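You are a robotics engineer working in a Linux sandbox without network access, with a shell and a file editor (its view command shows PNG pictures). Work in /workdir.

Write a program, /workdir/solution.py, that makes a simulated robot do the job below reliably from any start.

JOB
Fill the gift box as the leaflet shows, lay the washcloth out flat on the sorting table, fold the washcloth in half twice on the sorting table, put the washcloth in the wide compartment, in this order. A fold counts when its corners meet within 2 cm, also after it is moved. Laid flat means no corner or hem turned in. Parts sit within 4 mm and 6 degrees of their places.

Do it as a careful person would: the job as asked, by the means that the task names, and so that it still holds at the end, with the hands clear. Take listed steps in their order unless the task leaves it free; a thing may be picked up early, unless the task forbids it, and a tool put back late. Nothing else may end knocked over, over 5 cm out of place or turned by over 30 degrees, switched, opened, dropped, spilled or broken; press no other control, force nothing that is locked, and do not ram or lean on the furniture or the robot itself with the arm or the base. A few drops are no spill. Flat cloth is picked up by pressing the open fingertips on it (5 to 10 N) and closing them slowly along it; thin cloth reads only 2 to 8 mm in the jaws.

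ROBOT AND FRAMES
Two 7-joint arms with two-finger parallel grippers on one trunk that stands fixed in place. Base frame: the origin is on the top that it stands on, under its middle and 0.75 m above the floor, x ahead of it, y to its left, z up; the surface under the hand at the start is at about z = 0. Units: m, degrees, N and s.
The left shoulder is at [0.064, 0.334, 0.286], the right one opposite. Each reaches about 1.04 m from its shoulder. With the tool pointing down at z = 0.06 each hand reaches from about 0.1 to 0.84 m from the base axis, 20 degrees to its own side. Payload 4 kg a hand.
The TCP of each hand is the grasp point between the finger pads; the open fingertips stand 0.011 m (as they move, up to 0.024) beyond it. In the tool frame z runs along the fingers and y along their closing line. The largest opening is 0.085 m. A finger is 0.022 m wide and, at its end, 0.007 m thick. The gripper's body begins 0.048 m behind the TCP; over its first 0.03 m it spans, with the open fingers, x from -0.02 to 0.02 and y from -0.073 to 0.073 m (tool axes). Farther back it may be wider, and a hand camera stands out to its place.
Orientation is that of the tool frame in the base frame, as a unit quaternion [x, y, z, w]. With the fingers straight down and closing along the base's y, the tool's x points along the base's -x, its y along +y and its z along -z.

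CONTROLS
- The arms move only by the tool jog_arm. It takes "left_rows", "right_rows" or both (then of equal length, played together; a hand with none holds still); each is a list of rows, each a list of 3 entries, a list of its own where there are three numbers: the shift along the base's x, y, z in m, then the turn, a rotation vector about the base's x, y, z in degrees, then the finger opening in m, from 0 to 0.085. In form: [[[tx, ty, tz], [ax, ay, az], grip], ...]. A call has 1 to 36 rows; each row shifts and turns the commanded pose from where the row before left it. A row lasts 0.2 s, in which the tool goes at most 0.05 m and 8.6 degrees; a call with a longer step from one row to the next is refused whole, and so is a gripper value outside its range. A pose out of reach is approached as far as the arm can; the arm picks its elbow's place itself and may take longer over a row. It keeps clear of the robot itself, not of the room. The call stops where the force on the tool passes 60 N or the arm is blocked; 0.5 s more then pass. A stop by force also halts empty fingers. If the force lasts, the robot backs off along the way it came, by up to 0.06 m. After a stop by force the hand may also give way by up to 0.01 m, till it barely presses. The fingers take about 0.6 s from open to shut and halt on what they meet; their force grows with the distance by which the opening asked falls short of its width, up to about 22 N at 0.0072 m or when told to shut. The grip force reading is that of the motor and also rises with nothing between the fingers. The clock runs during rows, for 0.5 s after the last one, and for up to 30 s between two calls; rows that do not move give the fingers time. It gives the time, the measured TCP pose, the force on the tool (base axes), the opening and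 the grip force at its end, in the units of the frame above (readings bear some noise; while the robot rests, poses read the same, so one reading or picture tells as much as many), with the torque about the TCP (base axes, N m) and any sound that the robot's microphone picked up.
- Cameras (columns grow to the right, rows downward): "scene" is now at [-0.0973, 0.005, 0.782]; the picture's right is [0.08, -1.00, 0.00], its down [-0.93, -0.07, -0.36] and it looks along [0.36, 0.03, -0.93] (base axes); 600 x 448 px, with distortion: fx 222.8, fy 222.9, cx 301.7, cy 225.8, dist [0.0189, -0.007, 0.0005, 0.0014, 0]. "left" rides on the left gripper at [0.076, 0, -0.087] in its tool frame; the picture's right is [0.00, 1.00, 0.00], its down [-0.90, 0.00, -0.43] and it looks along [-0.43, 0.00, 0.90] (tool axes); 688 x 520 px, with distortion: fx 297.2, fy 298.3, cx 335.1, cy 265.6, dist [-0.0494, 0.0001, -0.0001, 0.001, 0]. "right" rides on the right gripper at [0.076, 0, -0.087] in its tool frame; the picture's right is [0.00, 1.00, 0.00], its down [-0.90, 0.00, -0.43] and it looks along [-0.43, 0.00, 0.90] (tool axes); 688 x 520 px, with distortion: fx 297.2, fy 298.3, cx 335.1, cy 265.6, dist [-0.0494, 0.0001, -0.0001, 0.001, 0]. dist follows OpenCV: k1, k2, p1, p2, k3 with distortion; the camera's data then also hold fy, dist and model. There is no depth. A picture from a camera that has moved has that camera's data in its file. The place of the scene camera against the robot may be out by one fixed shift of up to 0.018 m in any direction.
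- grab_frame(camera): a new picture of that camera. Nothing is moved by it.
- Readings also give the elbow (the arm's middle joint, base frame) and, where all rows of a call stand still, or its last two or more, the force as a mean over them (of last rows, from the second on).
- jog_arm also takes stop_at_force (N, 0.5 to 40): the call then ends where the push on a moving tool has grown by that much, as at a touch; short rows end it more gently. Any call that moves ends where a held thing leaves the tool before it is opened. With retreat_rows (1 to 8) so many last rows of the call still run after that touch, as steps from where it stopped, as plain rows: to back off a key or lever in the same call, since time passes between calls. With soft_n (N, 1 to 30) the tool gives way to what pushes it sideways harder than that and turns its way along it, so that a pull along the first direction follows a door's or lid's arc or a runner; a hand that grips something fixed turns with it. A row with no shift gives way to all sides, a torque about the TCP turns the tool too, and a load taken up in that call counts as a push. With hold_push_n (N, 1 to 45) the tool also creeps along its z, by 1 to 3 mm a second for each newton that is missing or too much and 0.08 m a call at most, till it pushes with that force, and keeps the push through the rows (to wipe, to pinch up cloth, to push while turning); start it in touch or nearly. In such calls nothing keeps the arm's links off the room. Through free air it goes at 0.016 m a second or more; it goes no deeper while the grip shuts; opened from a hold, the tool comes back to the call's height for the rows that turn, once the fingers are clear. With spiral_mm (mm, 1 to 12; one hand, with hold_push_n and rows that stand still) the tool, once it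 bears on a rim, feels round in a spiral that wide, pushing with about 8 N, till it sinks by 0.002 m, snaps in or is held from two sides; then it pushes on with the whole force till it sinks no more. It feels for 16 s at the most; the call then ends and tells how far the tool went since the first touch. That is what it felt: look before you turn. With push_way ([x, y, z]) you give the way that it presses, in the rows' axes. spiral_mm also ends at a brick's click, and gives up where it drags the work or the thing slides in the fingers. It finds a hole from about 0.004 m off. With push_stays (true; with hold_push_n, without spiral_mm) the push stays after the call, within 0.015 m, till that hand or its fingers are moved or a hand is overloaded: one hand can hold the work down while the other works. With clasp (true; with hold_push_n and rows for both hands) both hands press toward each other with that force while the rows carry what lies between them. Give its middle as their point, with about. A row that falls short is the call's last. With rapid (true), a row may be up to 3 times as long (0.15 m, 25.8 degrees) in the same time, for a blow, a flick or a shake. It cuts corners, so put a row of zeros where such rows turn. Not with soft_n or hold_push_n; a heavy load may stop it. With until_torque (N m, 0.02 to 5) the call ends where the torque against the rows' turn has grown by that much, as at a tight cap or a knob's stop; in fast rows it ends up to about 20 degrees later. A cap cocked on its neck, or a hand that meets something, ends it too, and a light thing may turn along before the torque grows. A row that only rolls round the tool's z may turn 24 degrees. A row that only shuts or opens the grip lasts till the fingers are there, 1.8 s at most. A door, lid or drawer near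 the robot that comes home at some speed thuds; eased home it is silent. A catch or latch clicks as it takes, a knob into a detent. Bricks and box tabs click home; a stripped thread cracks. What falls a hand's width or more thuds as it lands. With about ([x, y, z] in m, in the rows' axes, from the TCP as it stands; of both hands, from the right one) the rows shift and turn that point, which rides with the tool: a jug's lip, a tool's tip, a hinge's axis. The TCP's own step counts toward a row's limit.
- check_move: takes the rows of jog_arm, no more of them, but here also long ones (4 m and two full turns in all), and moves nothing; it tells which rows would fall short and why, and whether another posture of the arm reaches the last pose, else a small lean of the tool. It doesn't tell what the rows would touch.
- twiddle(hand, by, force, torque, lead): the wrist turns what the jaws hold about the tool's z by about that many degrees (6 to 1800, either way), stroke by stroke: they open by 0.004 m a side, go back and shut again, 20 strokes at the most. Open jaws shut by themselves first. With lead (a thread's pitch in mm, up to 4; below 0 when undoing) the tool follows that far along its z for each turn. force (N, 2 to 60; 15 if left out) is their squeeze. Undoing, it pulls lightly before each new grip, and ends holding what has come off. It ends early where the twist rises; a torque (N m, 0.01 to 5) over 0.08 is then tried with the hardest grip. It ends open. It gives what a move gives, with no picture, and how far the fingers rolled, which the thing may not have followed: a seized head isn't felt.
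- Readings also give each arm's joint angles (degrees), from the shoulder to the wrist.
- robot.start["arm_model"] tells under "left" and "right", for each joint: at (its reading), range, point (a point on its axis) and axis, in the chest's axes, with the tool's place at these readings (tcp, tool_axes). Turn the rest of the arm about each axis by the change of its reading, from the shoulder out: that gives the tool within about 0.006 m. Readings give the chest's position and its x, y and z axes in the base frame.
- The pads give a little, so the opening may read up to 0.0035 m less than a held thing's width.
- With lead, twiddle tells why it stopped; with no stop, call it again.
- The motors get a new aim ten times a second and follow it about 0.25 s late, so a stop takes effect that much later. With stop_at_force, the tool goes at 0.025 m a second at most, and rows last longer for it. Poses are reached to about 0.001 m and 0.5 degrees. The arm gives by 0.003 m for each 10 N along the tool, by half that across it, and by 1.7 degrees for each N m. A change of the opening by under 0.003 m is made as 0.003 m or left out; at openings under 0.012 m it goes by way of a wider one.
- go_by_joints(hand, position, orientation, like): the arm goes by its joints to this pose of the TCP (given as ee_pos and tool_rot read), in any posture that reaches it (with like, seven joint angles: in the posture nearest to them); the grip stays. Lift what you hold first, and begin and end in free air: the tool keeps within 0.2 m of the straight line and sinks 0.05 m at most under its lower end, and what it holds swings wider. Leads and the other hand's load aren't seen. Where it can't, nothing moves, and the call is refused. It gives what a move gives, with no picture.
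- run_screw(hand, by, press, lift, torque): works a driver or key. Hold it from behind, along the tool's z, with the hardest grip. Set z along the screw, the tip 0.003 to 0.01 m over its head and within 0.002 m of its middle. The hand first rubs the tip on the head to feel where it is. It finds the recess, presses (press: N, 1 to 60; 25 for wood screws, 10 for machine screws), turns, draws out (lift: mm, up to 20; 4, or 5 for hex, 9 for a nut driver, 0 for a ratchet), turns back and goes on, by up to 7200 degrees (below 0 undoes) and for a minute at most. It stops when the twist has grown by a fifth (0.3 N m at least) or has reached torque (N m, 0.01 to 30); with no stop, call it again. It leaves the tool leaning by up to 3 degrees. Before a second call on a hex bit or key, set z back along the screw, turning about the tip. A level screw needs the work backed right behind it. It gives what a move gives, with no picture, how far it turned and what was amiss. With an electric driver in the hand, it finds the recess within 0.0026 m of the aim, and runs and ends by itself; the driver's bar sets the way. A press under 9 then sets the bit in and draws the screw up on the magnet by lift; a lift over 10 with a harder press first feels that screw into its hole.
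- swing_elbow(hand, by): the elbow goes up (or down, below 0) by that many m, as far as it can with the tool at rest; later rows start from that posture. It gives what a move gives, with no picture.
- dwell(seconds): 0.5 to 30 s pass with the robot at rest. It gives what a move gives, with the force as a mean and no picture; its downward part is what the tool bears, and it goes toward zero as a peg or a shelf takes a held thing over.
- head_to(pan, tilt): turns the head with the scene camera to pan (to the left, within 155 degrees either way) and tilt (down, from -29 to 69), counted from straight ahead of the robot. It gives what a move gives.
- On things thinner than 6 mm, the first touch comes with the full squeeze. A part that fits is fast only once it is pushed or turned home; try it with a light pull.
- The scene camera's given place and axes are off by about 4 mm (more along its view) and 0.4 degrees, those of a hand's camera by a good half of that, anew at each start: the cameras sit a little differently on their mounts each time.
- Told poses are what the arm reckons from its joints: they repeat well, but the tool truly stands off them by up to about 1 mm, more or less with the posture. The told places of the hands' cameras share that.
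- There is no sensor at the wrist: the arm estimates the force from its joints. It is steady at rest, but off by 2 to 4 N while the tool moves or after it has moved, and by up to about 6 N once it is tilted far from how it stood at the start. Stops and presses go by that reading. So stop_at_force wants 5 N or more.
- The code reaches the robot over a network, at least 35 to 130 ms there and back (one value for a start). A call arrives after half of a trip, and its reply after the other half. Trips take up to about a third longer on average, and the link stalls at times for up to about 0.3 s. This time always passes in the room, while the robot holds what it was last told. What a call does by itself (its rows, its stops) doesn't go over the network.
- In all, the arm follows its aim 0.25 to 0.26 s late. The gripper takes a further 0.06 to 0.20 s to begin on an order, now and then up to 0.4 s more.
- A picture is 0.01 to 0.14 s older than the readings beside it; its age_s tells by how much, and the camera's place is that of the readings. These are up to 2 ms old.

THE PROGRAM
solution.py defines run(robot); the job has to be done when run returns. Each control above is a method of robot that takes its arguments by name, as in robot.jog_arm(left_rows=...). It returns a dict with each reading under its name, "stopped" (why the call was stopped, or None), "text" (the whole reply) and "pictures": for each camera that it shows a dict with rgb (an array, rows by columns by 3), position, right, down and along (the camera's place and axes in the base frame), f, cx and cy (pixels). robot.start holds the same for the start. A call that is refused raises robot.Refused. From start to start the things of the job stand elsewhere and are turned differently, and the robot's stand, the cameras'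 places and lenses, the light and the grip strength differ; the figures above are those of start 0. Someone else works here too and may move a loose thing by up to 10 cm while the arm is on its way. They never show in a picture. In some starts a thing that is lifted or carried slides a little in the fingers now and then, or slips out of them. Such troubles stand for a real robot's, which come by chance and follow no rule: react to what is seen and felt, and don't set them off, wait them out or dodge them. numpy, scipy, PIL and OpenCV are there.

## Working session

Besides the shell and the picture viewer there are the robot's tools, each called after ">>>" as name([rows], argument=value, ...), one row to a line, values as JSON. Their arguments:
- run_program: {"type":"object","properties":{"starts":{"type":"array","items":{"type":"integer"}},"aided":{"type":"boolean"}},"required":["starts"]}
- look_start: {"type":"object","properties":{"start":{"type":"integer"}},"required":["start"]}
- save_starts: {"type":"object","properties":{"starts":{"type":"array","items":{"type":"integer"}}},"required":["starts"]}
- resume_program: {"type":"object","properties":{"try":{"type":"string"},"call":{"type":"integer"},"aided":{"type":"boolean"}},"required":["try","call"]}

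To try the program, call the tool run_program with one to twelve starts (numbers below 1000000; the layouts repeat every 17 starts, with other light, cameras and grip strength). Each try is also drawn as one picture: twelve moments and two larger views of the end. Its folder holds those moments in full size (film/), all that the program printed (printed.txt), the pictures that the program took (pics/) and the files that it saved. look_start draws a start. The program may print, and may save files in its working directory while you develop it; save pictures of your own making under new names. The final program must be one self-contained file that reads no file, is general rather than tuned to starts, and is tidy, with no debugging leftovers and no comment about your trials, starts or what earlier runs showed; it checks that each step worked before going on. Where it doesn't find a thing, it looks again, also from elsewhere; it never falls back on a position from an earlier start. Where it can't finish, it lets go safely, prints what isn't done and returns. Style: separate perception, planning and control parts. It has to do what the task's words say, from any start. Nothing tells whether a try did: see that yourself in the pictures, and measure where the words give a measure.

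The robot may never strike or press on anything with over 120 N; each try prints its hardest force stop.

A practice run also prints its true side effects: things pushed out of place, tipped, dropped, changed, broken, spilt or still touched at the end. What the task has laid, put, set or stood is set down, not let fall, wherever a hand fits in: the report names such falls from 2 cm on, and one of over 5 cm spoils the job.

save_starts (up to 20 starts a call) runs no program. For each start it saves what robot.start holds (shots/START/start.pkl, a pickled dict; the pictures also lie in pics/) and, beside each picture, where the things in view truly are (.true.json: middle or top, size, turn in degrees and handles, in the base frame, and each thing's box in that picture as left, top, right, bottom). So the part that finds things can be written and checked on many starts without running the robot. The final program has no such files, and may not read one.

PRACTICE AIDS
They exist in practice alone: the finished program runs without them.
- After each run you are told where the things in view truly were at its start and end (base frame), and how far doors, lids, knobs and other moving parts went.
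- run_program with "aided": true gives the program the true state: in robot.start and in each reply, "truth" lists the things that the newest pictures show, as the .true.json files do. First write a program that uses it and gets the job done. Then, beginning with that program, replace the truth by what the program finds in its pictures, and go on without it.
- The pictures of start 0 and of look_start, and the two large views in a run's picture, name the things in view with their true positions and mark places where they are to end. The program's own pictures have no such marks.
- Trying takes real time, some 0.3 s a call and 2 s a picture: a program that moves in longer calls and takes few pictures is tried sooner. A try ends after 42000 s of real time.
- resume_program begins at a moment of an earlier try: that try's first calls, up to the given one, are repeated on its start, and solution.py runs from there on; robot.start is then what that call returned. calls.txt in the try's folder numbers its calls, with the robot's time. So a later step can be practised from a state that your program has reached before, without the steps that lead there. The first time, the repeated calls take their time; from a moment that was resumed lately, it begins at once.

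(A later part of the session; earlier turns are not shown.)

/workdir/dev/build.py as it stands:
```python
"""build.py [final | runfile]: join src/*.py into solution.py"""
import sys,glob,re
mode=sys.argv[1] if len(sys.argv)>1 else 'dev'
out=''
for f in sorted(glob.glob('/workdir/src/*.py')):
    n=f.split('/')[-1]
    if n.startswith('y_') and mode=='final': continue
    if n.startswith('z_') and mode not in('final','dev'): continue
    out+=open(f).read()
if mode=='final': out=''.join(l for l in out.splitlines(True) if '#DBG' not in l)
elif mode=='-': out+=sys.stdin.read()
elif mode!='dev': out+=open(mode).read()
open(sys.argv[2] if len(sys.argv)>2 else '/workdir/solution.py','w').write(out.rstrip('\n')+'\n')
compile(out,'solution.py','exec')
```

```bash
cd /workdir; cat > tmp/g159.py <<'E'
import numpy as np
C={247:[[0.363, -0.267, 0.027], [0.356, -0.278, 0.037], [0.356, -0.275, 0.013], [0.357, -0.273, 0.018]],
248:[[0.365, -0.277, 0.039], [0.36, -0.273, 0.012], [0.364, -0.267, 0.017], [0.363, -0.268, 0.029]],
249:[[0.36, -0.271, 0.031], [0.367, -0.265, 0.023], [0.37, -0.269, 0.018], [0.361, -0.27, 0.013]],
250:[[0.36, -0.271, 0.026], [0.361, -0.269, 0.013], [0.38, -0.277, 0.016], [0.369, -0.268, 0.014]],
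251:[[0.361, -0.27, 0.03], [0.371, -0.27, 0.024], [0.369, -0.275, 0.018], [0.358, -0.273, 0.012]],
252:[[0.36, -0.271, 0.025], [0.349, -0.281, 0.016], [0.356, -0.275, 0.013], [0.35, -0.28, 0.044]],
253:[[0.365, -0.266, 0.025], [0.367, -0.265, 0.018], [0.366, -0.266, 0.013], [0.354, -0.277, 0.038]],
254:[[0.374, -0.274, 0.018], [0.36, -0.271, 0.013], [0.357, -0.274, 0.035], [0.366, -0.266, 0.026]],
255:[[0.363, -0.276, 0.015], [0.349, -0.282, 0.013], [0.36, -0.271, 0.032], [0.366, -0.267, 0.018]],
256:[[0.359, -0.272, 0.013], [0.357, -0.273, 0.029], [0.366, -0.266, 0.016], [0.368, -0.271, 0.013]],
258:[[0.298, -0.266, 0.027], [0.296, -0.273, 0.017], [0.288, -0.272, 0.013], [0.287, -0.273, 0.03]]}
E
sed -n '/^S=.5/,$p' tmp/g152.py >> tmp/g159.py; python3 tmp/g159.py; cat runs/159_start257/calls.txt | cut -c1-170 | head -70; ls runs/159_start257/pics | grep png | tr '\n' ' '
```

```text
247 xy 13.0 3d 24.2 [[1, -11, 13], [0, -8, 18], [0, 0, 27], [3, -13, 37]]
248 xy 10.0 3d 27.7 [[1, -7, 12], [0, 0, 17], [0, -1, 29], [8, -6, 39]]
249 xy 10.2 3d 18.1 [[0, -8, 13], [6, -1, 18], [1, 0, 23], [0, -9, 31]]
250 xy 20.9 3d 23.2 [[0, -8, 13], [5, -1, 14], [19, 0, 16], [1, -10, 26]]
251 xy 13.3 3d 18.5 [[0, -11, 12], [9, -5, 18], [7, 0, 24], [0, -7, 30]]
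252 xy 14.9 3d 32.0 [[1, -6, 13], [0, -15, 16], [1, 0, 25], [0, -13, 44]]
253 xy 17.7 3d 29.8 [[1, -1, 13], [1, 0, 18], [0, -2, 25], [0, -18, 38]]
254 xy 17.0 3d 24.0 [[0, -8, 13], [12, 0, 18], [1, 0, 26], [0, -12, 35]]
255 xy 22.7 3d 24.6 [[0, -23, 13], [6, -8, 15], [1, 0, 18], [0, -7, 32]]
256 xy 11.4 3d 19.5 [[1, -9, 13], [6, -2, 13], [1, 0, 16], [0, -11, 29]]
258 xy 13.0 3d 18.2 [[0, -11, 13], [6, -6, 17], [3, 0, 27], [0, -13, 30]]
1 1.0 s jog_arm
2 10.1 s go_by_joints
3 16.5 s jog_arm
4 16.5 s grab_frame
5 19.2 s jog_arm
6 22.2 s jog_arm
7 22.2 s grab_frame
8 24.1 s jog_arm
9 24.1 s grab_frame
10 27.1 s jog_arm
11 27.1 s grab_frame
12 30.3 s jog_arm
13 30.4 s grab_frame
14 35.7 s jog_arm
15 35.8 s grab_frame
16 39.2 s jog_arm
17 39.3 s grab_frame
18 41.9 s jog_arm
19 41.9 s grab_frame
20 44.3 s jog_arm
21 49.5 s jog_arm
22 49.5 s grab_frame
23 51.3 s jog_arm
24 51.3 s grab_frame
25 54.4 s jog_arm
26 55.1 s jog_arm
27 56.9 s jog_arm
28 58.0 s jog_arm
29 59.4 s jog_arm
30 62.1 s jog_arm
31 62.2 s grab_frame
32 63.6 s jog_arm
33 64.9 s jog_arm
34 66.2 s jog_arm
35 66.9 s jog_arm
36 67.9 s jog_arm
37 68.7 s jog_arm
38 69.8 s jog_arm
39 71.0 s jog_arm
40 72.2 s jog_arm
41 72.9 s jog_arm
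42 76.1 s jog_arm
43 77.6 s jog_arm
44 78.5 s jog_arm
45 80.6 s jog_arm
46 82.1 s jog_arm
47 83.1 s jog_arm
48 85.2 s jog_arm
49 86.7 s jog_arm
50 90.0 s jog_arm
51 91.4 s jog_arm
52 92.7 s jog_arm
53 94.6 s jog_arm
54 95.5 s jog_arm
55 98.5 s jog_arm
56 98.5 s grab_frame
57 100.6 s jog_arm
58 100.6 s grab_frame
59 106.1 s jog_arm
60 106.1 s grab_frame
61 108.9 s jog_arm
62 108.9 s grab_frame
63 111.6 s jog_arm
64 111.7 s grab_frame
65 117.8 s jog_arm
66 117.8 s grab_frame
67 121.5 s jog_arm
68 121.5 s grab_frame
69 128.0 s jog_arm
70 128.1 s grab_frame
000_left.png 000_right.png 000_scene.png 006_left.png 010_right.png 012_right.png 014_right.png 017_right.png 020_right.png 022_left.png 025_left.png 029_right.png 031_right.png 040_right.png 070_right.png 073_right.png 076_right.png 078_right.png 080_right.png 083_right.png 085_right.png 088_right.png 090_right.png 093_right.png 096_right.png 099_right.png 106_right.png 108_right.png 116_right.png 119_right.png 127_right.png 129_right.png 137_right.png 140_right.png 
```

```bash
cd /workdir; cat src/o_box_job.py
```

```text
# ======================================================================================
# The job: the gift box
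# ======================================================================================

class BoxWork(Worker):
    """The right hand puts the parts into the box one by one."""

    # Where to look for parts and with which yaw, in the box's frame. Strips are seen at a slant.
    JAR_VANTAGES = ((0.22, -0.02, 90), (0.25, 0.08, 270), (0.05, -0.05, 90), (0.35, -0.1, 90))
    STRIP_VANTAGES = ((0.21, 0.15, 270), (0.22, -0.1, 90), (0.1, 0.05, 180), (0.3, 0.05, 0))

    def __init__(self, arms, room):
        super().__init__(arms, room)
        self.packed = set()

    def note_jars(self, view):
        """Keep track of the jars that are still to be packed."""
        jars = self.room.jars
        for colour in COLOURS.keys() - self.packed:
            known = jars[colour].origin if colour in jars else self.room.box.at(0.22, -0.07)
            for place in sorted(spot_jars(view, colour), key=lambda place: span(place, known)):
                lid = span(place, known) < 0.3 and (outline_jar([view], colour, place)
                                                    or outline_jar([view], colour, place, lying=True))
                if lid and lid_shows(view, colour, lid):
                    jars[colour] = lid
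                    break

    def look_around(self, vantage=JAR_VANTAGES[0]):
        """A picture of the parts from high above."""
        u, v, turn = vantage
        box = self.room.box
        view = self.look_at("right", box.at(u, v), 0.36, [box.yaw + turn, box.yaw + turn + 180])
        self.note_jars(view)
        return view

    def find_strip(self, part):
        """Measure a strip from beside its middle, where both ends show alike."""
        for vantage in self.STRIP_VANTAGES:
            view, box = self.look_around(vantage), self.room.box
            strip = spot_strip(view, part.length, box.at(0.16, 0.03), 0.2, box, 0.45)
            print("  rough", strip and true_part(part, strip), DBG["strip_fit"].pieces) #DBG
            if strip is None:
                continue
            nearer = math.copysign(1, strip.to_local(view.position)[1])
            for side in (nearer, -nearer):
                view = self.look_at("right", strip.at(0, side * 0.045), 0.14, [strip.yaw - side * 90])
                close = spot_strip(view, part.length, strip.origin, 0.024, box, 0.7)
                print("  fine", close and true_part(part, close), DBG["strip_fit"].pieces) #DBG
                if close:
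                    return close
        raise Failed(f"the {part.name} is not in sight")

    def find_jar(self, colour):
        """Measure a jar's lid from two sides."""
        for vantage in (None, *self.JAR_VANTAGES):
            if vantage:
                self.look_around(vantage)
            if colour not in self.room.jars:
                continue
            views, lid = [], self.room.jars[colour]
            place = lid.at(0, 0, -0.01)
            for turn in (90, 180):
                yaws = [self.room.box.yaw + turn + half for half in (0, 180)]
                views.append(self.look_from("right", plan_hover(self.room, at_height(place, 0.073), yaws)))
                lid = fit_lid(views, colour, outline_jar(views, colour, place)) or fit_lid(views, colour, lid)
                print("  lid", lid and (true_part(Part(colour + " jar", 0, colour=colour), lid), DBG["lid_fit"].pieces)) #DBG
                place = lid.origin if lid else place
            if lid and lid.tilt < (15 if self.room.over_box(lid.origin) else 5):
                return fit_lid(views, colour, Frame(lid.origin, 0.0), (0.01, 0.01, 0.005, 0, 0, 0)) or lid
            if lid is None or lid.tilt > 35:
                lid = outline_jar(views, colour, place, lying=True) or lid
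                print("  lying?", lid and true_part(Part(colour + " jar", 0, colour=colour), lid), DBG.get("share")) #DBG
            if lid:
                return lid
        raise Failed(f"the {colour} jar is not in sight")

    def stand_up(self, lid):
        """Take a jar that has fallen over by its body and set it down on the board; returns where."""
        arms = self.arms
        for grasp, poses, end in plan_rightings(self.room, lid):
            above = poses[0].opened(grasp.wide).raised(0.09)
            if arms.can_follow({"right": [above.raised(0.06), *poses]}):
                print("  righting", grasp, [(ab(p.tip), round(p.yaw), ab(p.lean)) for p in (poses[0], poses[-1])], end.tilt) #DBG
                break
        else:
            raise Failed("it has fallen over where the hand does not get at it")
        self.travel("right", above.raised(0.06))
        arms.go("right", above.raised(-0.045))
        arms.probe({"right": above.raised(-0.09)}, force=8.0)
        arms.set_grip("right", 0.0)
        print("  gripped", arms.opening("right"), arms.pose("right").p - poses[0].p) #DBG
        if abs(arms.opening("right") - grasp.width) > 0.004:
            raise Failed("it is not in the fingers")
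        arms.go("right", *poses[1:-1], step=0.025)
        arms.probe({"right": poses[-1].raised(-0.01)}, force=7.0)
        print("  down", arms.pose("right").p - poses[-1].p) #DBG
        self.let_go(grasp.wide)
        return end

    def level(self, part, lid):
        """A jar that leans sits askew in the fingers: stand it in the wide compartment first."""
        grasp, start, end = plan_grasp(self.room, part, lid, spare_place(self.room.box))
        self.hand_back(part, self.take(part, grasp, start), end)
        return end

    def get_jar_ready(self, part):
        for attempt in range(4):
            lid = self.find_jar(part.colour)
            del self.room.jars[part.colour]
            if lid.tilt < (60 if attempt > 1 else 7):
                return lid
            self.room.jars[part.colour] = self.stand_up(lid) if lid.tilt >= 60 else self.level(part, lid)
        raise Failed("it does not stay upright")

    def take(self, part, grasp, start):
        """Grip the part; returns the grasp as it came out."""
        arms = self.arms
        pose = grasp.pose(start, grasp.wide)
        self.travel("right", pose.shifted(start.axes[2] * 0.06))
        if part.colour and not lid_shows(arms.look("right"), part.colour, start):
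            raise Failed("it has been moved")
        arms.go("right", pose.shifted(start.axes[2] * 0.03))
        if arms.probe({"right": pose}, force=8.0):
            raise Failed("something is in the fingers' way")
        arms.set_grip("right", 0.0)
        print("  gripped", arms.opening("right"), arms.force("right")) #DBG
        self.check_held(part)
        return grasp.as_taken(start, arms.pose("right"))

    def holds(self, part):
        return self.arms.grip["right"] == 0 and -0.0016 < self.arms.opening("right") - part.width < 0.003

    def check_held(self, part):
        if not self.holds(part):
            raise Failed("it is not in the fingers")

    def seat(self, part, grasp, end):
        """Lower the part till it stands; where it catches, try a little to the side."""
        arms = self.arms
        force, step = 18.0 if part.length == LONG_STRIP else 7.0, 0.02 if part.colour else 0.0018
        for again, seat in enumerate(plan_seats(grasp, part, end)):
            if again:
                above = arms.pose("right").p[2] - seat.p[2] + 0.005
                arms.go("right", arms.commanded("right").raised(0.005), seat.raised(above))
            for _ in range(1 if part.colour else 2):
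                arms.creep("right", [seat], force, step)
                self.check_held(part)
                print("  seat %.4f" % (arms.pose("right").p[2] - seat.p[2]), again, arms.force("right"), bool(arms.reading["stopped"])) #DBG
                if arms.pose("right").p[2] - seat.p[2] < 0.01:
                    return
        raise Failed("it does not go in")

    def press_down(self):
        """A jar that does not bear on the floor would jump aside as the fingers open."""
        arms = self.arms
        arms.probe({"right": arms.commanded("right").raised(-0.005)}, force=7.0, step=0.003)
        arms.go("right", arms.commanded("right").raised(-0.002))
        print("  pressed", arms.force("right")) #DBG

    def let_go(self, opening):
        loose = self.arms.commanded("right").opened(opening)
        self.arms.go("right", loose, loose.raised(0.01), loose.raised(0.025), loose.raised(0.09))

    def carry(self, part, grasp, start, end):
        poses = plan_carry(grasp, part, start, end)
        self.arms.go("right", *poses[:2], step=0.025)
        self.arms.go("right", *poses[2:], step=0.035)
        self.check_held(part)

    def grip_afresh(self, part, rest):
        """Rest a strip on the rim and loosen the fingers: that undoes any slide or tilt in them."""
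        arms, loose = self.arms, part.width + 0.002
        arms.go("right", rest.raised(0.024), rest.raised(0.012), step=0.02)
        arms.probe({"right": rest}, force=7.0, step=0.003)
        arms.set_grip("right", loose)
        arms.go("right", rest.opened(loose))
        arms.set_grip("right", 0.0)
        self.check_held(part)
        arms.go("right", rest.raised(0.012))

    def set_in(self, part, grasp, end):
        arms = self.arms
        turn = round((end.yaw - part.goal(self.room.box).yaw) / 15) * 15
        self.follow_box(arms.look("right"))
        print("  above", true_in_hand(part, grasp, end, arms)) #DBG
        end = part.goal(self.room.box).moved((0, 0, 0), turn)
        if part.length == LONG_STRIP:
            self.grip_afresh(part, plan_rest(grasp, end))
        dip, level = plan_entry(grasp, part, end)
        lead_in = plan_squaring(grasp, part, end) or [dip[0].raised(0.016)]
        arms.go("right", *lead_in, dip[0].raised(0.008), step=0.02)
        caught = arms.creep("right", dip, force=7.0)
        if level and (caught or arms.creep("right", level, force=14.0)):
            arms.look("right"); print("  caught", caught, true_in_hand(part, grasp, end, arms)) #DBG
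            raise Failed("it catches on the rim")
        arms.trim("right")
        self.seat(part, grasp, end)
        if part.colour:
            self.press_down()
        print("   end off", np.round(ab((arms.pose("right").p - grasp.pose(end).p) * 1e3), 1), "%.2f" % (arms.pose("right").yaw - grasp.pose(end).yaw)) #DBG
        self.let_go(grasp.loose)

    def check_place(self, part):
        """Look at the part from where the hand has drawn back to, and from two more places."""
        above = self.arms.commanded("right")
        for side in (0, 1, -1) if part.colour else (1, -1):
            if side:
                self.arms.go("right", plan_aside(above, self.room.box, side))
            view = self.arms.look("right")
            self.follow_box(view)
            goal = part.goal(self.room.box)
            stands = (standing_lid([view], part.colour, goal) if part.colour
                      else strip_stands(view, part.length, goal))
            print("  placed", true_part(part, goal), bool(stands), DBG["stands"]) #DBG
            if stands:
                return
        raise Failed("it does not stand in its place")

    def hand_back(self, part, grasp, start):
        """Stand a part that sits askew in the fingers down, to take it anew: a jar in the wide
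        compartment, a strip in its holder, where it settles between the barely open fingers."""
        arms = self.arms
        if part.colour:
            start = replace(spare_place(self.room.box), yaw=start.yaw)
        pose, over = arms.commanded("right"), plan_carry(grasp, part, start, start)[-1]
        arms.go("right", pose.raised(over.p[2] - pose.p[2]), over, over.raised(-0.04), step=0.03)
        arms.probe({"right": grasp.pose(start)}, force=7.0)
        arms.look("right"); print("  handed back", arms.pose("right").p[2] - grasp.pose(start).p[2], true_in_hand(part, grasp, start, arms)) #DBG
        if part.length:
            arms.set_grip("right", part.width + 0.002)
        self.let_go(grasp.loose)

    def back_off(self):
        """Open the fingers a little and draw them straight out."""
        pose = self.arms.pose("right")
        pose = pose.opened(max(pose.grip, min(self.arms.opening("right") + 0.01, WIDE_OPEN)))
        with suppress(Stopped):
            self.arms.go("right", pose, pose.raised(max(0.0, 0.16 - pose.p[2])), step=0.025)

    def feel_for(self, grasp, end):
        """A strip that slips out over its place comes to stand there or to hang on the rim."""
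        pose = grasp.pose(end, grasp.loose)
        self.back_off()
        self.travel("right", pose.raised(0.08))
        if not self.arms.probe({"right": pose}, force=7.0):
            self.arms.set_grip("right", 0.0)

    def pack(self, part):
        seen = self.get_jar_ready(part) if part.colour else self.find_strip(part)
        grasp, start, end = plan_grasp(self.room, part, seen, part.goal(self.room.box))
        grasp, box = self.take(part, grasp, start), self.room.box
        try:
            self.carry(part, grasp, start, end)
            self.set_in(part, grasp, end)
        except Failed:
            if part.length and not self.holds(part) and self.room.over_box(self.arms.pose("right").tip):
                self.feel_for(grasp, end.carried(box, self.room.box))
            if self.holds(part):
                self.hand_back(part, grasp, start.carried(box, self.room.box))
            raise
        self.room.note_packed(part)
        self.check_place(part)
        self.packed.add(part.colour)

    def insist(self, part):
        print(part.name, "t", self.arms.reading["t"]) #DBG
        self.packed.discard(part.colour)
        for _ in range(6):
            try:
                return self.pack(part)
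            except Failed as trouble:
                print(f"The {part.name} needs another try: {trouble}")
                self.back_off()
                if isinstance(trouble, Stopped):
                    with suppress(Failed):
                        self.park("right")
                self.arms.look("right"); print("   truth", [(ab(t["centre"]), t["yaw"] + 45, t["tilt"]) for t in DBG["truth"].get(part.name)]) #DBG
        raise Failed(f"the {part.name} is not in the box")

    def adjust(self, part, lid, shove):
        """Take a jar where it stands, `shove` it that far along u and set it in the middle of its cell."""
        arms, box = self.arms, self.room.box
        print("adjust", part.name, shove) #DBG
        del self.room.jars[part.colour]
        try:
            grasp, _, end = plan_grasp(self.room, part, lid, part.goal(box))
            grasp = self.take(part, replace(grasp, wide=grasp.loose + 0.002), replace(lid, yaw=end.yaw))
            middle = grasp.pose(end).raised(0.002)
            arms.go("right", arms.commanded("right").raised(0.002), middle, step=0.002)
            arms.creep("right", [middle.shifted(shove * box.axes[0])], 8.0, 0.001)
            arms.go("right", middle, step=0.002)
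            arms.trim("right")
            self.press_down()
            self.let_go(grasp.loose)
        except Failed as trouble:
            print(f"The {part.name} was not set right: {trouble}")
            self.back_off()
        self.room.note_packed(part)

    def correct(self, parts, tolerance):
        """Look the filled compartment over and mend one fault; False if there is none."""
        box = self.room.box
        middle = box.at(0, NARROW_MIDDLE, BOX_RIM)
        views = [self.look_at("right", middle, 0.19, [box.yaw + turn, box.yaw + 270]) for turn in (180, 90)]
        self.follow_box(*views)
        goals = [(part, part.goal(self.room.box)) for part in parts]
        lids = {part.colour: standing_lid(views, part.colour, goal) for part, goal in goals if part.colour}
        for part, goal in reversed(goals):
            swing = strip_swing(views, goal) if part.length == SHORT_STRIP else 0
            print("  check", part.name, DBG["ridge"] if part.length == SHORT_STRIP else lids.get(part.colour) and np.round(goal.to_local(lids[part.colour].origin) * 1e3, 1), true_part(part, goal)) #DBG
            if part.colour and lids[part.colour] is None:
                self.insist(part)
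            elif part.colour and span(lids[part.colour].origin, goal.origin) > tolerance:
                self.adjust(part, lids[part.colour], 0.0)
            elif abs(swing) > 4:
                jar, shove = plan_shove(parts, part, swing)
                self.adjust(jar, lids[jar.colour], shove)
            else:
                continue
            return True
        return False

    def fill(self, parts):
        self.park("left")
        for part in parts:
            self.insist(part)
        if all(self.correct(parts, tolerance) for tolerance in np.linspace(0.0028, 0.004, 8)):
            raise Failed("the parts do not stay in their places")
```

```bash
cd /workdir; cat src/k_box_plan.py; cat src/c_control.py
```

```text
# ======================================================================================
# Planning: the parts of the gift box
# ======================================================================================

CARRY_HEIGHT = 0.094
ASKEW = 18

# Shifts along and across the hand's plane that are tried in turn where a part does not go in.
STRIP_OFFSETS = ((0, 0), (0, 0.001), (0, -0.001))
JAR_OFFSETS = ((0, 0), (0.004, 0), (-0.004, 0), (0, 0.003), (0, -0.003))


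@dataclass
class Part:
    """A strip (with a length) or a jar (with a colour), and its place in the box's frame."""
    name: str
    place: tuple
    length: float = 0.0
    colour: str = ""

    @property
    def height(self):
        return JAR_HEIGHT if self.colour else STRIP_HEIGHT

    @property
    def width(self):
        return 2 * LID_RADIUS if self.colour else STRIP_THICKNESS

    def goal(self, box):
        """The frame on its top when it is in its place."""
        u, v, turn = self.place
        return Frame(box.at(u, v, BOX_FLOOR + self.height), box.yaw + turn)


def plan_parts(rows):
    """The parts in the order of the leaflet; `rows` are the colours that it shows."""
    inner = BOX_HALF - BOX_WALL
    u, v = (inner[0] + SLOT_OFFSET) / 2, (inner[1] + NARROW_MIDDLE) / 2 + 0.0007
    return ([Part("long strip", (0, NARROW_MIDDLE, 0), LONG_STRIP)]
            + [Part("short strip", (side * SLOT_OFFSET, NARROW_MIDDLE, 90), SHORT_STRIP)
               for side in (-1, 1)]
            + [Part(colour + " jar", (column * u, NARROW_MIDDLE + side * v, 0), colour=colour)
               for row, side in zip(rows, (1, -1)) for colour, column in zip(row, (-1, 0, 1))])


def spare_place(box):
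    """The frame on the lid of a jar that waits in the wide compartment."""
    return Frame(box.at(0, WIDE_MIDDLE, BOX_FLOOR + JAR_HEIGHT), box.yaw)


@dataclass
class Grasp:
    """The right hand on a part: fingertips `along` its u and `depth` under its top, leant along u.

    The fingers come onto the part `wide` open.
    """
    along: float
    depth: float
    lean: float
    width: float
    wide: float = WIDE_OPEN

    def pose(self, frame, opening=0.0):
        local = Pose.from_tip((self.along, 0, -self.depth), 0.0, unit(0) * self.lean, self.width)
        return wound("right", Pose.from_rotation(frame.to_base(local.p), frame.axes.T @ local.rot,
                                                 0.0, opening))

    def as_taken(self, frame, pose):
        """The grasp that a hand at `pose` has on the part at `frame`."""
        tip, way = frame.to_local(pose.opened(self.width).tip), frame.axes @ pose.rot[:, 2]
        return replace(self, along=tip[0], depth=-tip[2], lean=math.degrees(math.atan2(way[0], -way[2])))

    @property
    def loose(self):
        """The opening with which the fingers let go of the part."""
        return max(0.013, self.width + 0.005)


def grasp_room(room, grasp, frame, opening):
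    """Room around the hand on its way down onto `frame`; negative where it does not reach."""
    poses = [grasp.pose(frame, opening).raised(by) for by in (0, 0.03, 0.09)]
    if not all(in_reach("right", pose) for pose in poses):
        return -1.0
    return room.clearance(*poses, inside=True)


def plan_grasp(room, part, seen, goal):
    """A grasp that fits at both ends, with the part's frames there turned to suit it."""
    turns = range(0, 360, 15 if part.colour else 180)
    alongs = (0.0,) if part.length != SHORT_STRIP else (-0.032, -0.026, -0.02, 0.02, 0.026, 0.032)
    options = []
    for lean, along, turn in itertools.product(range(-40, 41, 4), alongs, turns):
        depth = (0.024 if part.length == LONG_STRIP else 0.016) - 0.011 * abs(math.sin(math.radians(lean)))
        grasp, end = Grasp(along, depth, lean, part.width), goal.moved((0, 0, 0), turn)
        clear = grasp_room(room, grasp, end, grasp.loose)
        if clear > 0.001:
            options.append((abs(lean) + 300 * abs(along) - 2500 * min(clear, 0.008), grasp, end))
    options.sort(key=lambda option: option[0])
    openings = (0.01 + 1.2 * part.width, 0.007 + part.width)
    for wide, (_, grasp, end) in itertools.product(openings, options[:60]):
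        grasp = replace(grasp, wide=max(wide, grasp.loose))
        starts = [(min(grasp_room(room, grasp, start, grasp.wide), 0.012), start)
                  for start in (replace(seen, yaw=(end if part.colour else seen).yaw + turn)
                                for turn in turns)]
        starts.sort(key=lambda pair: 1e-5 * abs(grasp.pose(pair[1]).yaw - grasp.pose(end).yaw) - pair[0])
        for clear, start in starts:
            if clear > 0.003 and all_in_reach("right", plan_carry(grasp, part, start, end)):
                print("  grasp", part.name, grasp, "yaws %.0f %.0f" % (grasp.pose(start).yaw, grasp.pose(end).yaw), "room %.4f %.4f" % (clear, grasp_room(room, grasp, end, grasp.loose))) #DBG
                return grasp, start, end
    raise Failed(f"no room to take the {part.name}")


def plan_carry(grasp, part, start, end):
    """Poses that lift the part, turn it upright and bring it over its place."""
    top = CARRY_HEIGHT + part.height
    first, last = grasp.pose(start), grasp.pose(end)
    turn = last.yaw - first.yaw
    over = [grasp.pose(Frame(at_height((1 - share) * start.origin + share * end.origin, top),
                             start.yaw + turned * turn))
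            for share, turned in ((0.0, 0.0), (0.25, 0.5), (0.5, 1.0), (1.0, 1.0))]
    return [first.raised(0.02)] + over


def plan_rest(grasp, end):
    """The pose in which the long strip lies across a corner of the narrow compartment's rim."""
    away = math.copysign(1, end.axes[0] @ (end.origin - SHOULDER["right"]))
    return grasp.pose(end.moved((away * 0.013, -away * 0.035, BOX_RIM - BOX_FLOOR), ASKEW))


def plan_squaring(grasp, part, end):
    """A short strip is held near one end; a tap on the rim raises the other if that has sunk.

    The tap goes as deep as the arm and the pads give before the strip turns in them.
    """
    if part.length != SHORT_STRIP:
        return []
    on_rim = grasp.pose(end.moved((-math.copysign(0.007, grasp.along), 0, BOX_RIM - BOX_FLOOR)))
    return [on_rim.raised(z) for z in (0.016, 0.008, 0.003, 0.0, -0.0018, -0.0018, -0.0018, 0.008)]


def plan_entry(grasp, part, end):
    """Poses that bring the part's foot under the rim, and poses that go on from there.

    A strip has hardly any room at its ends. The long one dips in askew and is turned straight
    above its guides; of a short one, one end is laid against its wall before the other follows.
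    """
    rise = BOX_RIM - BOX_FLOOR
    if part.colour:
        return [grasp.pose(end).raised(rise + 0.004)], []
    if part.length == LONG_STRIP:
        poses = [grasp.pose(end.moved((0, 0, rise + z), turn))
                 for z, turn in ((0.004, ASKEW), (-0.0045, ASKEW), (-0.0045, 0))]
        return poses[:2], poses[2:]
    corner, pitch = np.array([-part.length / 2, 0, -part.height]), -math.degrees(0.008 / part.length)
    marks = [(0.003, 0.004, pitch), (0.003, -0.004, pitch), (-0.0008, -0.004, pitch),
             (-0.0008, -0.004, 0), (0.0, -0.0045, 0)]
    poses = [grasp.pose(end.moved(corner + [along, 0, rise + z], 0, pitch).moved(-corner))
             for along, z, pitch in marks]
    return poses[:2], poses[2:]


def plan_seats(grasp, part, end):
    """The pose in which the part stands, and others to try where it catches on the way down."""
    seats = [grasp.pose(end.moved((along, across, 0)))
             for along, across in (JAR_OFFSETS if part.colour else STRIP_OFFSETS)]
    if part.length == SHORT_STRIP:
        seats.append(replace(grasp, lean=grasp.lean - math.copysign(3, grasp.along)).pose(end))
    return seats


def plan_shove(parts, strip, swing):
    """The middle jar that a swung strip has come near to, and how far along u it pushes it square."""
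    side = math.copysign(1, strip.place[0])
    jar = max((part for part in parts if part.colour and not part.place[0]),
              key=lambda part: part.place[1] * side * swing)
    return jar, side * (SLOT_OFFSET - STRIP_THICKNESS / 2 - JAR_RADIUS + SLOT_PLAY)


def plan_rightings(room, lid):
    """Ways to stand up the jar that lies at `lid`: the grasp, the poses and the jar's new frame.

    The hand leans one way to take it and the other way to set it down. Where it cannot lean
    enough, it first lays the jar down across the arm's reach.
    """
    box, spots = room.box, [room.box.at(u, v) for u in (0.22, 0.27, 0.17) for v in (-0.05, -0.1)]
    spots = [spot for spot in spots if room.distance(spot + UP * 0.04) > 0.06]
    standing = [Frame(spot + UP * (BOARD_TOP + JAR_HEIGHT), yaw)
                for spot in spots for yaw in range(0, 360, 30)]
    lying = [Frame(spot + UP * (BOARD_TOP + JAR_RADIUS), box.yaw + turn, 90 * unit(box.yaw - 90))
             .moved((0, 0, JAR_HEIGHT / 2)) for spot in spots for turn in (90, 270)]
    for (ends, lean), side in itertools.product(
            ((standing, 45), (standing, 55), (standing, 65), (lying, 75), (lying, 90)), (1, -1)):
        grasp = Grasp(side * 0.007, 0.04, side * lean, 2 * JAR_RADIUS, 0.06)
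        start = replace(lid, yaw=bearing(lid.lean) + 90 - 90 * side)
        if grasp_room(room, grasp, start, grasp.wide) < 0.001:
            continue
        first = grasp.pose(start)
        for end in sorted(ends, key=lambda end: abs(grasp.pose(end).yaw - first.yaw)):
            last = grasp.pose(end)
            turning = [first.raised(0.11).blend(last.raised(0.11), share) for share in np.linspace(0, 1, 6)]
            if (last.rot[2, 2] < -0.3 and grasp_room(room, grasp, end, grasp.wide) > 0.001
                    and all(in_reach("right", pose) for pose in turning) and room.clearance(*turning) > 0.02):
                yield grasp, [first, *turning, last.raised(0.006), last], end


def plan_aside(pose, box, side):
    """From above a strip, a step toward the box's middle (1) or away from it (-1) to see its face."""
    across = unit(pose.yaw + 90)
    return pose.shifted(across * math.copysign(0.035, side * across @ (box.origin - pose.p)))


def plan_hover(room, lid, yaws):
    """An open hand above a jar, which its camera then sees at a slant."""
    for yaw in yaws:
        pose = plan_pose(room, "right", lid + UP * 0.075, yaw, grips=(WIDE_OPEN,), most=10)
        if pose:
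            return pose
    return plan_view(room, "right", lid, 0.18, yaws)


# ======================================================================================
# Control
# ======================================================================================

class Stopped(Failed):
    """A move ended before its goal."""


class Arms:
    """Moves the hands through poses and keeps the latest readings."""

    ROWS_PER_CALL = 36
    TURN_PER_ROW = 8.0
    ARRIVED = 0.02
    THINNEST = 0.0013

    def __init__(self, robot):
        self.robot = robot
        self.reading = robot.start
        self.mount = {camera: np.zeros(6) for camera in (*HANDS, "scene")}
        self.cast = {camera: np.ones(3) for camera in (*HANDS, "scene")}
        self.grip = {hand: min(self.opening(hand), WIDE_OPEN) for hand in HANDS}
        self.yaw = dict.fromkeys(HANDS, 0.0)
        self.yaw = {hand: wound(hand, self.pose(hand)).yaw for hand in HANDS}
        self.aim = {hand: self.pose(hand) for hand in HANDS}

    def pose(self, hand):
        rot = Rotation.from_quat(self.reading[hand + "_tool_rot"]).as_matrix()
        return Pose.from_rotation(self.reading[hand + "_ee_pos"], rot, self.yaw[hand],
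                                  self.grip[hand])

    def commanded(self, hand):
        """Where the next rows start: the last aim, unless the hand is plainly somewhere else."""
        aim, now = self.aim[hand], self.pose(hand)
        near = math.dist(aim.p, now.p) < 0.0012 and np.linalg.norm(turn_between(aim, now)) < 0.7
        return aim.opened(now.grip) if near else now

    def opening(self, hand):
        return self.reading[hand + "_opening"]

    def force(self, hand):
        return np.array(self.reading[hand + "_ft_force"])

    def grips_something(self, hand):
        return self.grip[hand] == 0 and self.opening(hand) > self.THINNEST

    def tips_apart(self):
        return np.linalg.norm(self.pose("left").tip - self.pose("right").tip)

    def _call(self, control, **arguments):
        try:
            return getattr(self.robot, control)(**arguments)
        except self.robot.Refused as refusal:
            raise Failed(f"{control} was refused: {refusal}") from refusal

    def look(self, camera):
        reply = self._call("grab_frame", camera=camera)
        log_picture(self, camera, reply) #DBG
        view = View(reply["pictures"][camera], self.cast[camera], self.reading.get(camera + "_opening"))
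        return view.remounted(self.mount[camera])

    def wait(self, seconds):
        self.reading = self._call("dwell", seconds=seconds)

    def _steps(self, paths, step):
        """Cut the hands' paths, played leg by leg together, into poses one row apart."""
        steps = {hand: [self.commanded(hand)] for hand in paths}
        for leg in zip(*paths.values()):
            starts = [poses[-1] for poses in steps.values()]
            count = max(math.ceil(max(
                np.linalg.norm(b.p - a.p) / step, 1e-6,
                math.hypot(abs(b.yaw - a.yaw) + 0.1 * np.linalg.norm(np.subtract(b.lean, a.lean)),
                           np.linalg.norm(np.subtract(b.lean, a.lean))) / self.TURN_PER_ROW))
                for a, b in zip(starts, leg))
            for poses, a, b in zip(steps.values(), starts, leg):
                poses += [a.blend(b, (k + 1) / count) for k in range(count)]
        return steps

    @staticmethod
    def _rows(poses):
        return [[(b.p - a.p).tolist(), turn_between(a, b).tolist(), float(b.grip)]
                for a, b in zip(poses, poses[1:])]

    def _play(self, steps, **options):
        """One call. Returns why it ended early, or None."""
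        rows = {hand + "_rows": self._rows(poses) for hand, poses in steps.items()}
        self.reading = self._call("jog_arm", **rows, **options)
        trouble = self.reading["stopped"]
        for hand, poses in steps.items():
            now = self.pose(hand)
            nearest = min(poses[::-1], key=lambda q: np.linalg.norm(q.p - now.p)
                          + 0.002 * abs(wrap(q.yaw - now.yaw)))
            self.yaw[hand] = nearest.yaw
            self.aim[hand] = self.pose(hand) if trouble else poses[-1]
            self.grip[hand] = nearest.grip if trouble else poses[-1].grip
            slack = 0.3 if "out of reach" in self.reading["text"] else 1.0
            if not trouble and (np.linalg.norm(poses[-1].p - now.p) > self.ARRIVED * slack
                                or np.linalg.norm(turn_between(now, poses[-1])) > 12 * slack):
                trouble = f"the {hand} arm fell short"
        log_jog(self, steps, trouble) #DBG
        return trouble

    def move(self, paths, step=0.045, **options):
        """Follow `paths` ({hand: [poses]}) at `step` metres a row; raises Stopped."""
        steps = self._steps(paths, step)
        for first in range(0, len(next(iter(steps.values()))) - 1, self.ROWS_PER_CALL):
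            trouble = self._play({hand: poses[first:first + self.ROWS_PER_CALL + 1]
                                  for hand, poses in steps.items()}, **options)
            if trouble:
                raise Stopped(trouble)

    def carry(self, paths, step):
        """Like move; arms that get in each other's way make for the goal again with raised elbows."""
        for hand in paths:
            self.raise_elbow(hand)
        try:
            self.move(paths, step)
        except Stopped:
            if self.reading["stopped"]:
                raise
            for hand in paths:
                self.raise_elbow(hand)
            self.move({hand: path[-1:] for hand, path in paths.items()}, step)

    def go(self, hand, *poses, step=0.045, **options):
        self.move({hand: list(poses)}, step, **options)

    def probe(self, goals, force=5.0, step=0.02):
        """Creep toward `goals` ({hand: pose}); True if a hand met resistance on the way."""
        return self._feel({hand: [goal] for hand, goal in goals.items()}, force, step)

    def creep(self, hand, poses, force, step=0.02):
        """Like probe, for one hand along several poses."""
        return self._feel({hand: poses}, force, step)

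    def _feel(self, paths, force, step):
        try:
            self.move(paths, step, stop_at_force=force)
        except Stopped:
            if not self.reading["stopped"]:
                raise
            return True
        return False

    def trim(self, hand):
        """Make up for what the hand lags behind its aim, sideways and in yaw."""
        aim, now = self.commanded(hand), self.pose(hand)
        self.go(hand, replace(aim, p=aim.p + at_height(aim.p - now.p, 0), yaw=2 * aim.yaw - now.yaw))
        self.aim[hand] = aim
        print("   trim", np.round(ab((aim.p - now.p) * 1e3), 1), "%.2f" % (aim.yaw - now.yaw), "->", np.round(ab((aim.p - self.pose(hand).p) * 1e3), 1), "%.2f" % (aim.yaw - self.pose(hand).yaw)) #DBG

    def press(self, hand, poses, force):
        """Play `poses`, one to a row, while the hand bears on what is under it."""
        now = self.pose(hand)
        poses = [pose.shifted(now.p - poses[0].p) for pose in poses]
        rows = [[(b.tip - a.tip).tolist(), [0.0, 0.0, 0.0], float(b.grip)]
                for a, b in zip(poses[:1] * 2 + poses, poses[:1] + poses)]
        self.reading = self._call("jog_arm", **{hand + "_rows": rows}, hold_push_n=force)
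        self.grip[hand] = poses[-1].grip

    def raise_elbow(self, hand):
        """The elbow drifts over many moves, which would run the shoulder into its stop."""
        drift = math.dist(self.reading[hand + "_elbow"], highest_elbow(hand, self.pose(hand)))
        if drift > 0.08:
            before = self.reading[hand + "_joint angles"] #DBG
            self.reading = self._call("swing_elbow", hand=hand, by=0.3)
            print("   elbow", hand, "%.3f -> %.3f" % (drift, math.dist(self.reading[hand + "_elbow"], highest_elbow(hand, self.pose(hand)))), before, self.reading[hand + "_joint angles"], ab(self.pose(hand).p)) #DBG

    def unwind(self, hand, pose):
        """Go to `pose` by the joints if the arm has rolled over; only for hands in free air."""
        there = math.dist(self.pose(hand).p, pose.p) < self.ARRIVED
        if there and abs(self.reading[hand + "_joint angles"][2]) < 45:
            return
        sign, way = (1 if hand == "right" else -1), wrist_bearing(hand, pose)
        print("   unwind", hand, self.reading[hand + "_joint angles"]) #DBG
        self.reading = self._call("go_by_joints", hand=hand, position=pose.p.tolist(),
                                  orientation=Rotation.from_matrix(pose.rot).as_quat().tolist(),
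                                  like=[sign * way, 18, 0, 93, 0, 71, sign * (pose.yaw - way - 180)])
        print("   ->", self.reading[hand + "_joint angles"]) #DBG
        self.yaw[hand] = pose.yaw
        self.aim[hand] = self.pose(hand)

    def set_grip(self, hand, opening):
        self.go(hand, self.commanded(hand).opened(opening))

    def can_follow(self, paths):
        """Ask the robot whether the paths are in reach and clear of its own body."""
        steps = self._steps(paths, 0.045)
        count = len(next(iter(steps.values()))) - 1
        picks = np.unique(np.linspace(0, count, min(count, 24) + 1).round().astype(int))
        rows = {hand + "_rows": self._rows([poses[k] for k in picks])
                for hand, poses in steps.items()}
        text = self._call("check_move", **rows)["text"]
        if "every row is in reach" not in text: print("   check:", text[:260]) #DBG
        return "every row is in reach" in text
```

```bash
cd /workdir; ls -la --time-style=full-iso runs/159_start2*/printed.txt | awk '{print $7,$9}'; cat > tmp/m.py <<'E'
import cv2,sys,numpy as np
d=sys.argv[1]; ims=[]
for n in sys.argv[2:]:
    import glob
    f=glob.glob('%s/pics/%03d_*.png'%(d,int(n)))[0]; im=cv2.resize(cv2.imread(f),(688,520)); cv2.putText(im,n,(5,20),0,0.7,(0,255,255),2); ims.append(im)
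while len(ims)%2: ims.append(ims[0]*0)
cv2.imwrite('tmp/a.png',np.vstack([np.hstack(ims[k:k+2]) for k in range(0,len(ims),2)]))
E
python3 tmp/m.py runs/159_start257 31 40 70 73; ls runs/159_start257 runs/159_start257/film; cat tmp/r52.py
```

```text
12:36:40.223075706 runs/159_start247/printed.txt
12:34:09.611069354 runs/159_start248/printed.txt
12:30:26.319059936 runs/159_start249/printed.txt
12:20:45.243035427 runs/159_start250/printed.txt
12:29:28.971057517 runs/159_start251/printed.txt
14:44:28.431399138 runs/159_start252/printed.txt
12:52:13.835115084 runs/159_start253/printed.txt
12:06:12.718998625 runs/159_start254/printed.txt
12:05:08.806995929 runs/159_start255/printed.txt
12:18:55.203030785 runs/159_start256/printed.txt
11:52:55.202964987 runs/159_start257/printed.txt
12:39:45.699083529 runs/159_start258/printed.txt
runs/159_start257:
calls.txt
film
film.png
pics
printed.txt
solution.py

runs/159_start257/film:
00_0s.png
01_22s.png
02_36s.png
03_55s.png
04_68s.png
05_90s.png
06_101s.png
07_128s.png
08_145s.png
09_171s.png
10_192s.png
11_216s.png
def run(robot):
    arms = Arms(robot)
    def show(tag):
        arms.look("right"); T = DBG["truth"]; s, b = T["long strip"][0], T["gift box"][0]
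        B = Frame(at_height(b["centre"], 0), b["yaw"]); p = arms.pose("right")
        builtins.print(tag, "strip in box", np.round(B.to_local(s["centre"]) * 1e3, 1), s["yaw"] - b["yaw"], s["tilt"], s["foot_top_z"], "box", ab(b["centre"]), b["yaw"], "tip", np.round(B.to_local(p.tip) * 1e3, 1), "yaw %.2f" % p.yaw, ab(p.lean), "F", ab(arms.force("right")), "T", ab(arms.reading["right_ft_torque"]), arms.opening("right"), arms.reading["stopped"])
    if "right_ee_pos" in robot.start: show("start")
```

View /workdir/tmp/a.png

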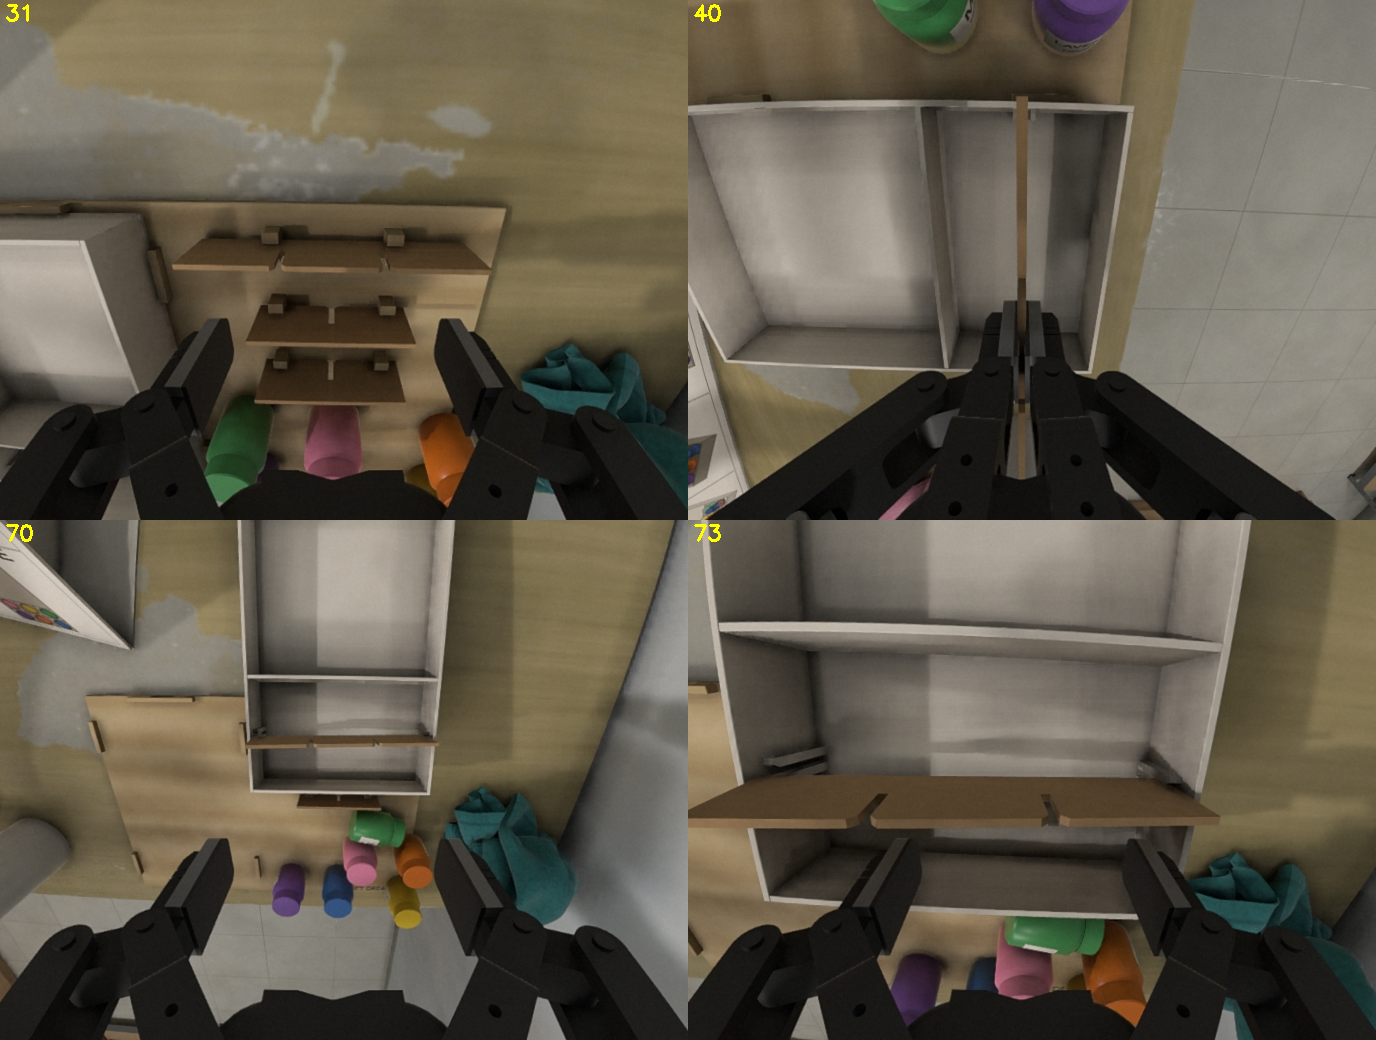

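```bash
cd /workdir; cat tmp/r52.py | python3 dev/build.py -
```

```text
(no output)
```

>>> resume_program(try="159_start257", call=31, aided=true)

```text
start 257: the program ran to its end; ended at 62 s after 1 calls; force stops 0; side effects: gift long is still touched; picture: runs/160_start257/film.png
truly, at the start (base frame, m): long strip middle [0.531, -0.516, 0.028], turned -45.0 degrees; short strip middle [0.46, -0.587, 0.028], turned -45.0 degrees; short strip middle [0.495, -0.551, 0.028], turned -45.0 degrees; pink jar middle [0.418, -0.633, 0.04], turned -7.0 degrees; yellow jar middle [0.42, -0.769, 0.04], turned -88.0 degrees; green jar middle [0.365, -0.58, 0.04], turned -32.0 degrees; purple jar middle [0.311, -0.633, 0.04], turned -107.0 degrees; orange jar middle [0.475, -0.717, 0.04], turned 19.0 degrees; blue jar middle [0.364, -0.686, 0.04], turned -82.0 degrees; washcloth middle [0.06, -0.143, 0.022], its own corners [[0.095, -0.177, 0.003], [0.057, -0.065, 0.007], [0.008, -0.168, 0.035], [0.061, -0.25, 0.003]], 28% lying open; sorting table top [0.327, -0.224, 0.0], turned -45.0 degrees; wide compartment top [0.33, -0.417, 0.01], turned -45.0 degrees; gift leaflet middle [0.392, -0.066, 0.133], turned -60.0 degrees; gift box middle [0.292, -0.455, 0.031], turned -45.0 degrees; gift board middle [0.371, -0.534, 0.01], turned -45.0 degrees
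truly, at the end (base frame, m): long strip middle [0.23, -0.517, 0.114], turned -44.0 degrees; short strip middle [0.46, -0.587, 0.028], turned -45.0 degrees; short strip middle [0.495, -0.551, 0.028], turned -45.0 degrees; pink jar middle [0.418, -0.633, 0.04], turned -7.0 degrees; green jar middle [0.365, -0.58, 0.04], turned -32.0 degrees; purple jar middle [0.311, -0.634, 0.04], turned -107.0 degrees; orange jar middle [0.475, -0.717, 0.04], turned 19.0 degrees; washcloth middle [0.06, -0.143, 0.022], its own corners [[0.095, -0.177, 0.003], [0.057, -0.065, 0.007], [0.008, -0.168, 0.035], [0.061, -0.25, 0.003]], 28% lying open; sorting table top [0.327, -0.224, 0.0], turned -45.0 degrees; wide compartment top [0.33, -0.417, 0.01], turned -45.0 degrees; gift box middle [0.292, -0.455, 0.031], turned -45.0 degrees; gift board middle [0.371, -0.534, 0.01], turned -45.0 degrees; gift leaflet middle [0.392, -0.066, 0.133], turned -60.0 degrees
start strip in box [  0.  -87.7 114. ] 1.0 0 [0.094, 0.134] box [0.528, -0.115, 0.031] -45.0 tip [ -1.1 -87.5 110. ] yaw 136.31 [0.03, -0.361, 0.0] F [-1.485, -0.212, -1.2] T [0.057, -0.141, -0.11] 0.003 None
```

>>> resume_program(try="159_start257", call=37, aided=true)

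```text
start 257: the program ran to its end; ended at 69 s after 1 calls; force stops 0; side effects: gift long is still touched; picture: runs/161_start257/film.png
truly, at the start (base frame, m): long strip middle [0.531, -0.516, 0.028], turned -45.0 degrees; short strip middle [0.46, -0.587, 0.028], turned -45.0 degrees; short strip middle [0.495, -0.551, 0.028], turned -45.0 degrees; pink jar middle [0.418, -0.633, 0.04], turned -7.0 degrees; yellow jar middle [0.42, -0.769, 0.04], turned -88.0 degrees; green jar middle [0.365, -0.58, 0.04], turned -32.0 degrees; purple jar middle [0.311, -0.633, 0.04], turned -107.0 degrees; orange jar middle [0.475, -0.717, 0.04], turned 19.0 degrees; blue jar middle [0.364, -0.686, 0.04], turned -82.0 degrees; washcloth middle [0.06, -0.143, 0.022], its own corners [[0.095, -0.177, 0.003], [0.057, -0.065, 0.007], [0.008, -0.168, 0.035], [0.061, -0.25, 0.003]], 28% lying open; sorting table top [0.327, -0.224, 0.0], turned -45.0 degrees; wide compartment top [0.33, -0.417, 0.01], turned -45.0 degrees; gift leaflet middle [0.392, -0.066, 0.133], turned -60.0 degrees; gift box middle [0.292, -0.455, 0.031], turned -45.0 degrees; gift board middle [0.371, -0.534, 0.01], turned -45.0 degrees
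truly, at the end (base frame, m): long strip middle [0.214, -0.551, 0.088], turned -26.0 degrees; short strip middle [0.46, -0.587, 0.028], turned -45.0 degrees; short strip middle [0.495, -0.551, 0.028], turned -45.0 degrees; pink jar middle [0.418, -0.633, 0.04], turned -7.0 degrees; green jar middle [0.365, -0.58, 0.04], turned -32.0 degrees; purple jar middle [0.311, -0.634, 0.04], turned -107.0 degrees; orange jar middle [0.475, -0.717, 0.04], turned 19.0 degrees; blue jar middle [0.364, -0.687, 0.04], turned -82.0 degrees; washcloth middle [0.06, -0.143, 0.022], its own corners [[0.095, -0.177, 0.003], [0.057, -0.065, 0.007], [0.008, -0.168, 0.035], [0.061, -0.25, 0.003]], 28% lying open; sorting table top [0.327, -0.224, 0.0], turned -45.0 degrees; wide compartment top [0.33, -0.417, 0.01], turned -45.0 degrees; gift box middle [0.292, -0.455, 0.031], turned -45.0 degrees; gift board middle [0.371, -0.534, 0.01], turned -45.0 degrees; gift leaflet middle [0.392, -0.066, 0.133], turned -60.0 degrees
start strip in box [  12.7 -123.    88. ] 19.0 1 [0.068, 0.108] box [0.528, -0.115, 0.031] -45.0 tip [  11.7 -123.    83.8] yaw 154.46 [0.051, -0.51, 0.0] F [-0.636, 1.202, -1.6] T [-0.148, -0.177, -0.15] 0.003 None
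```

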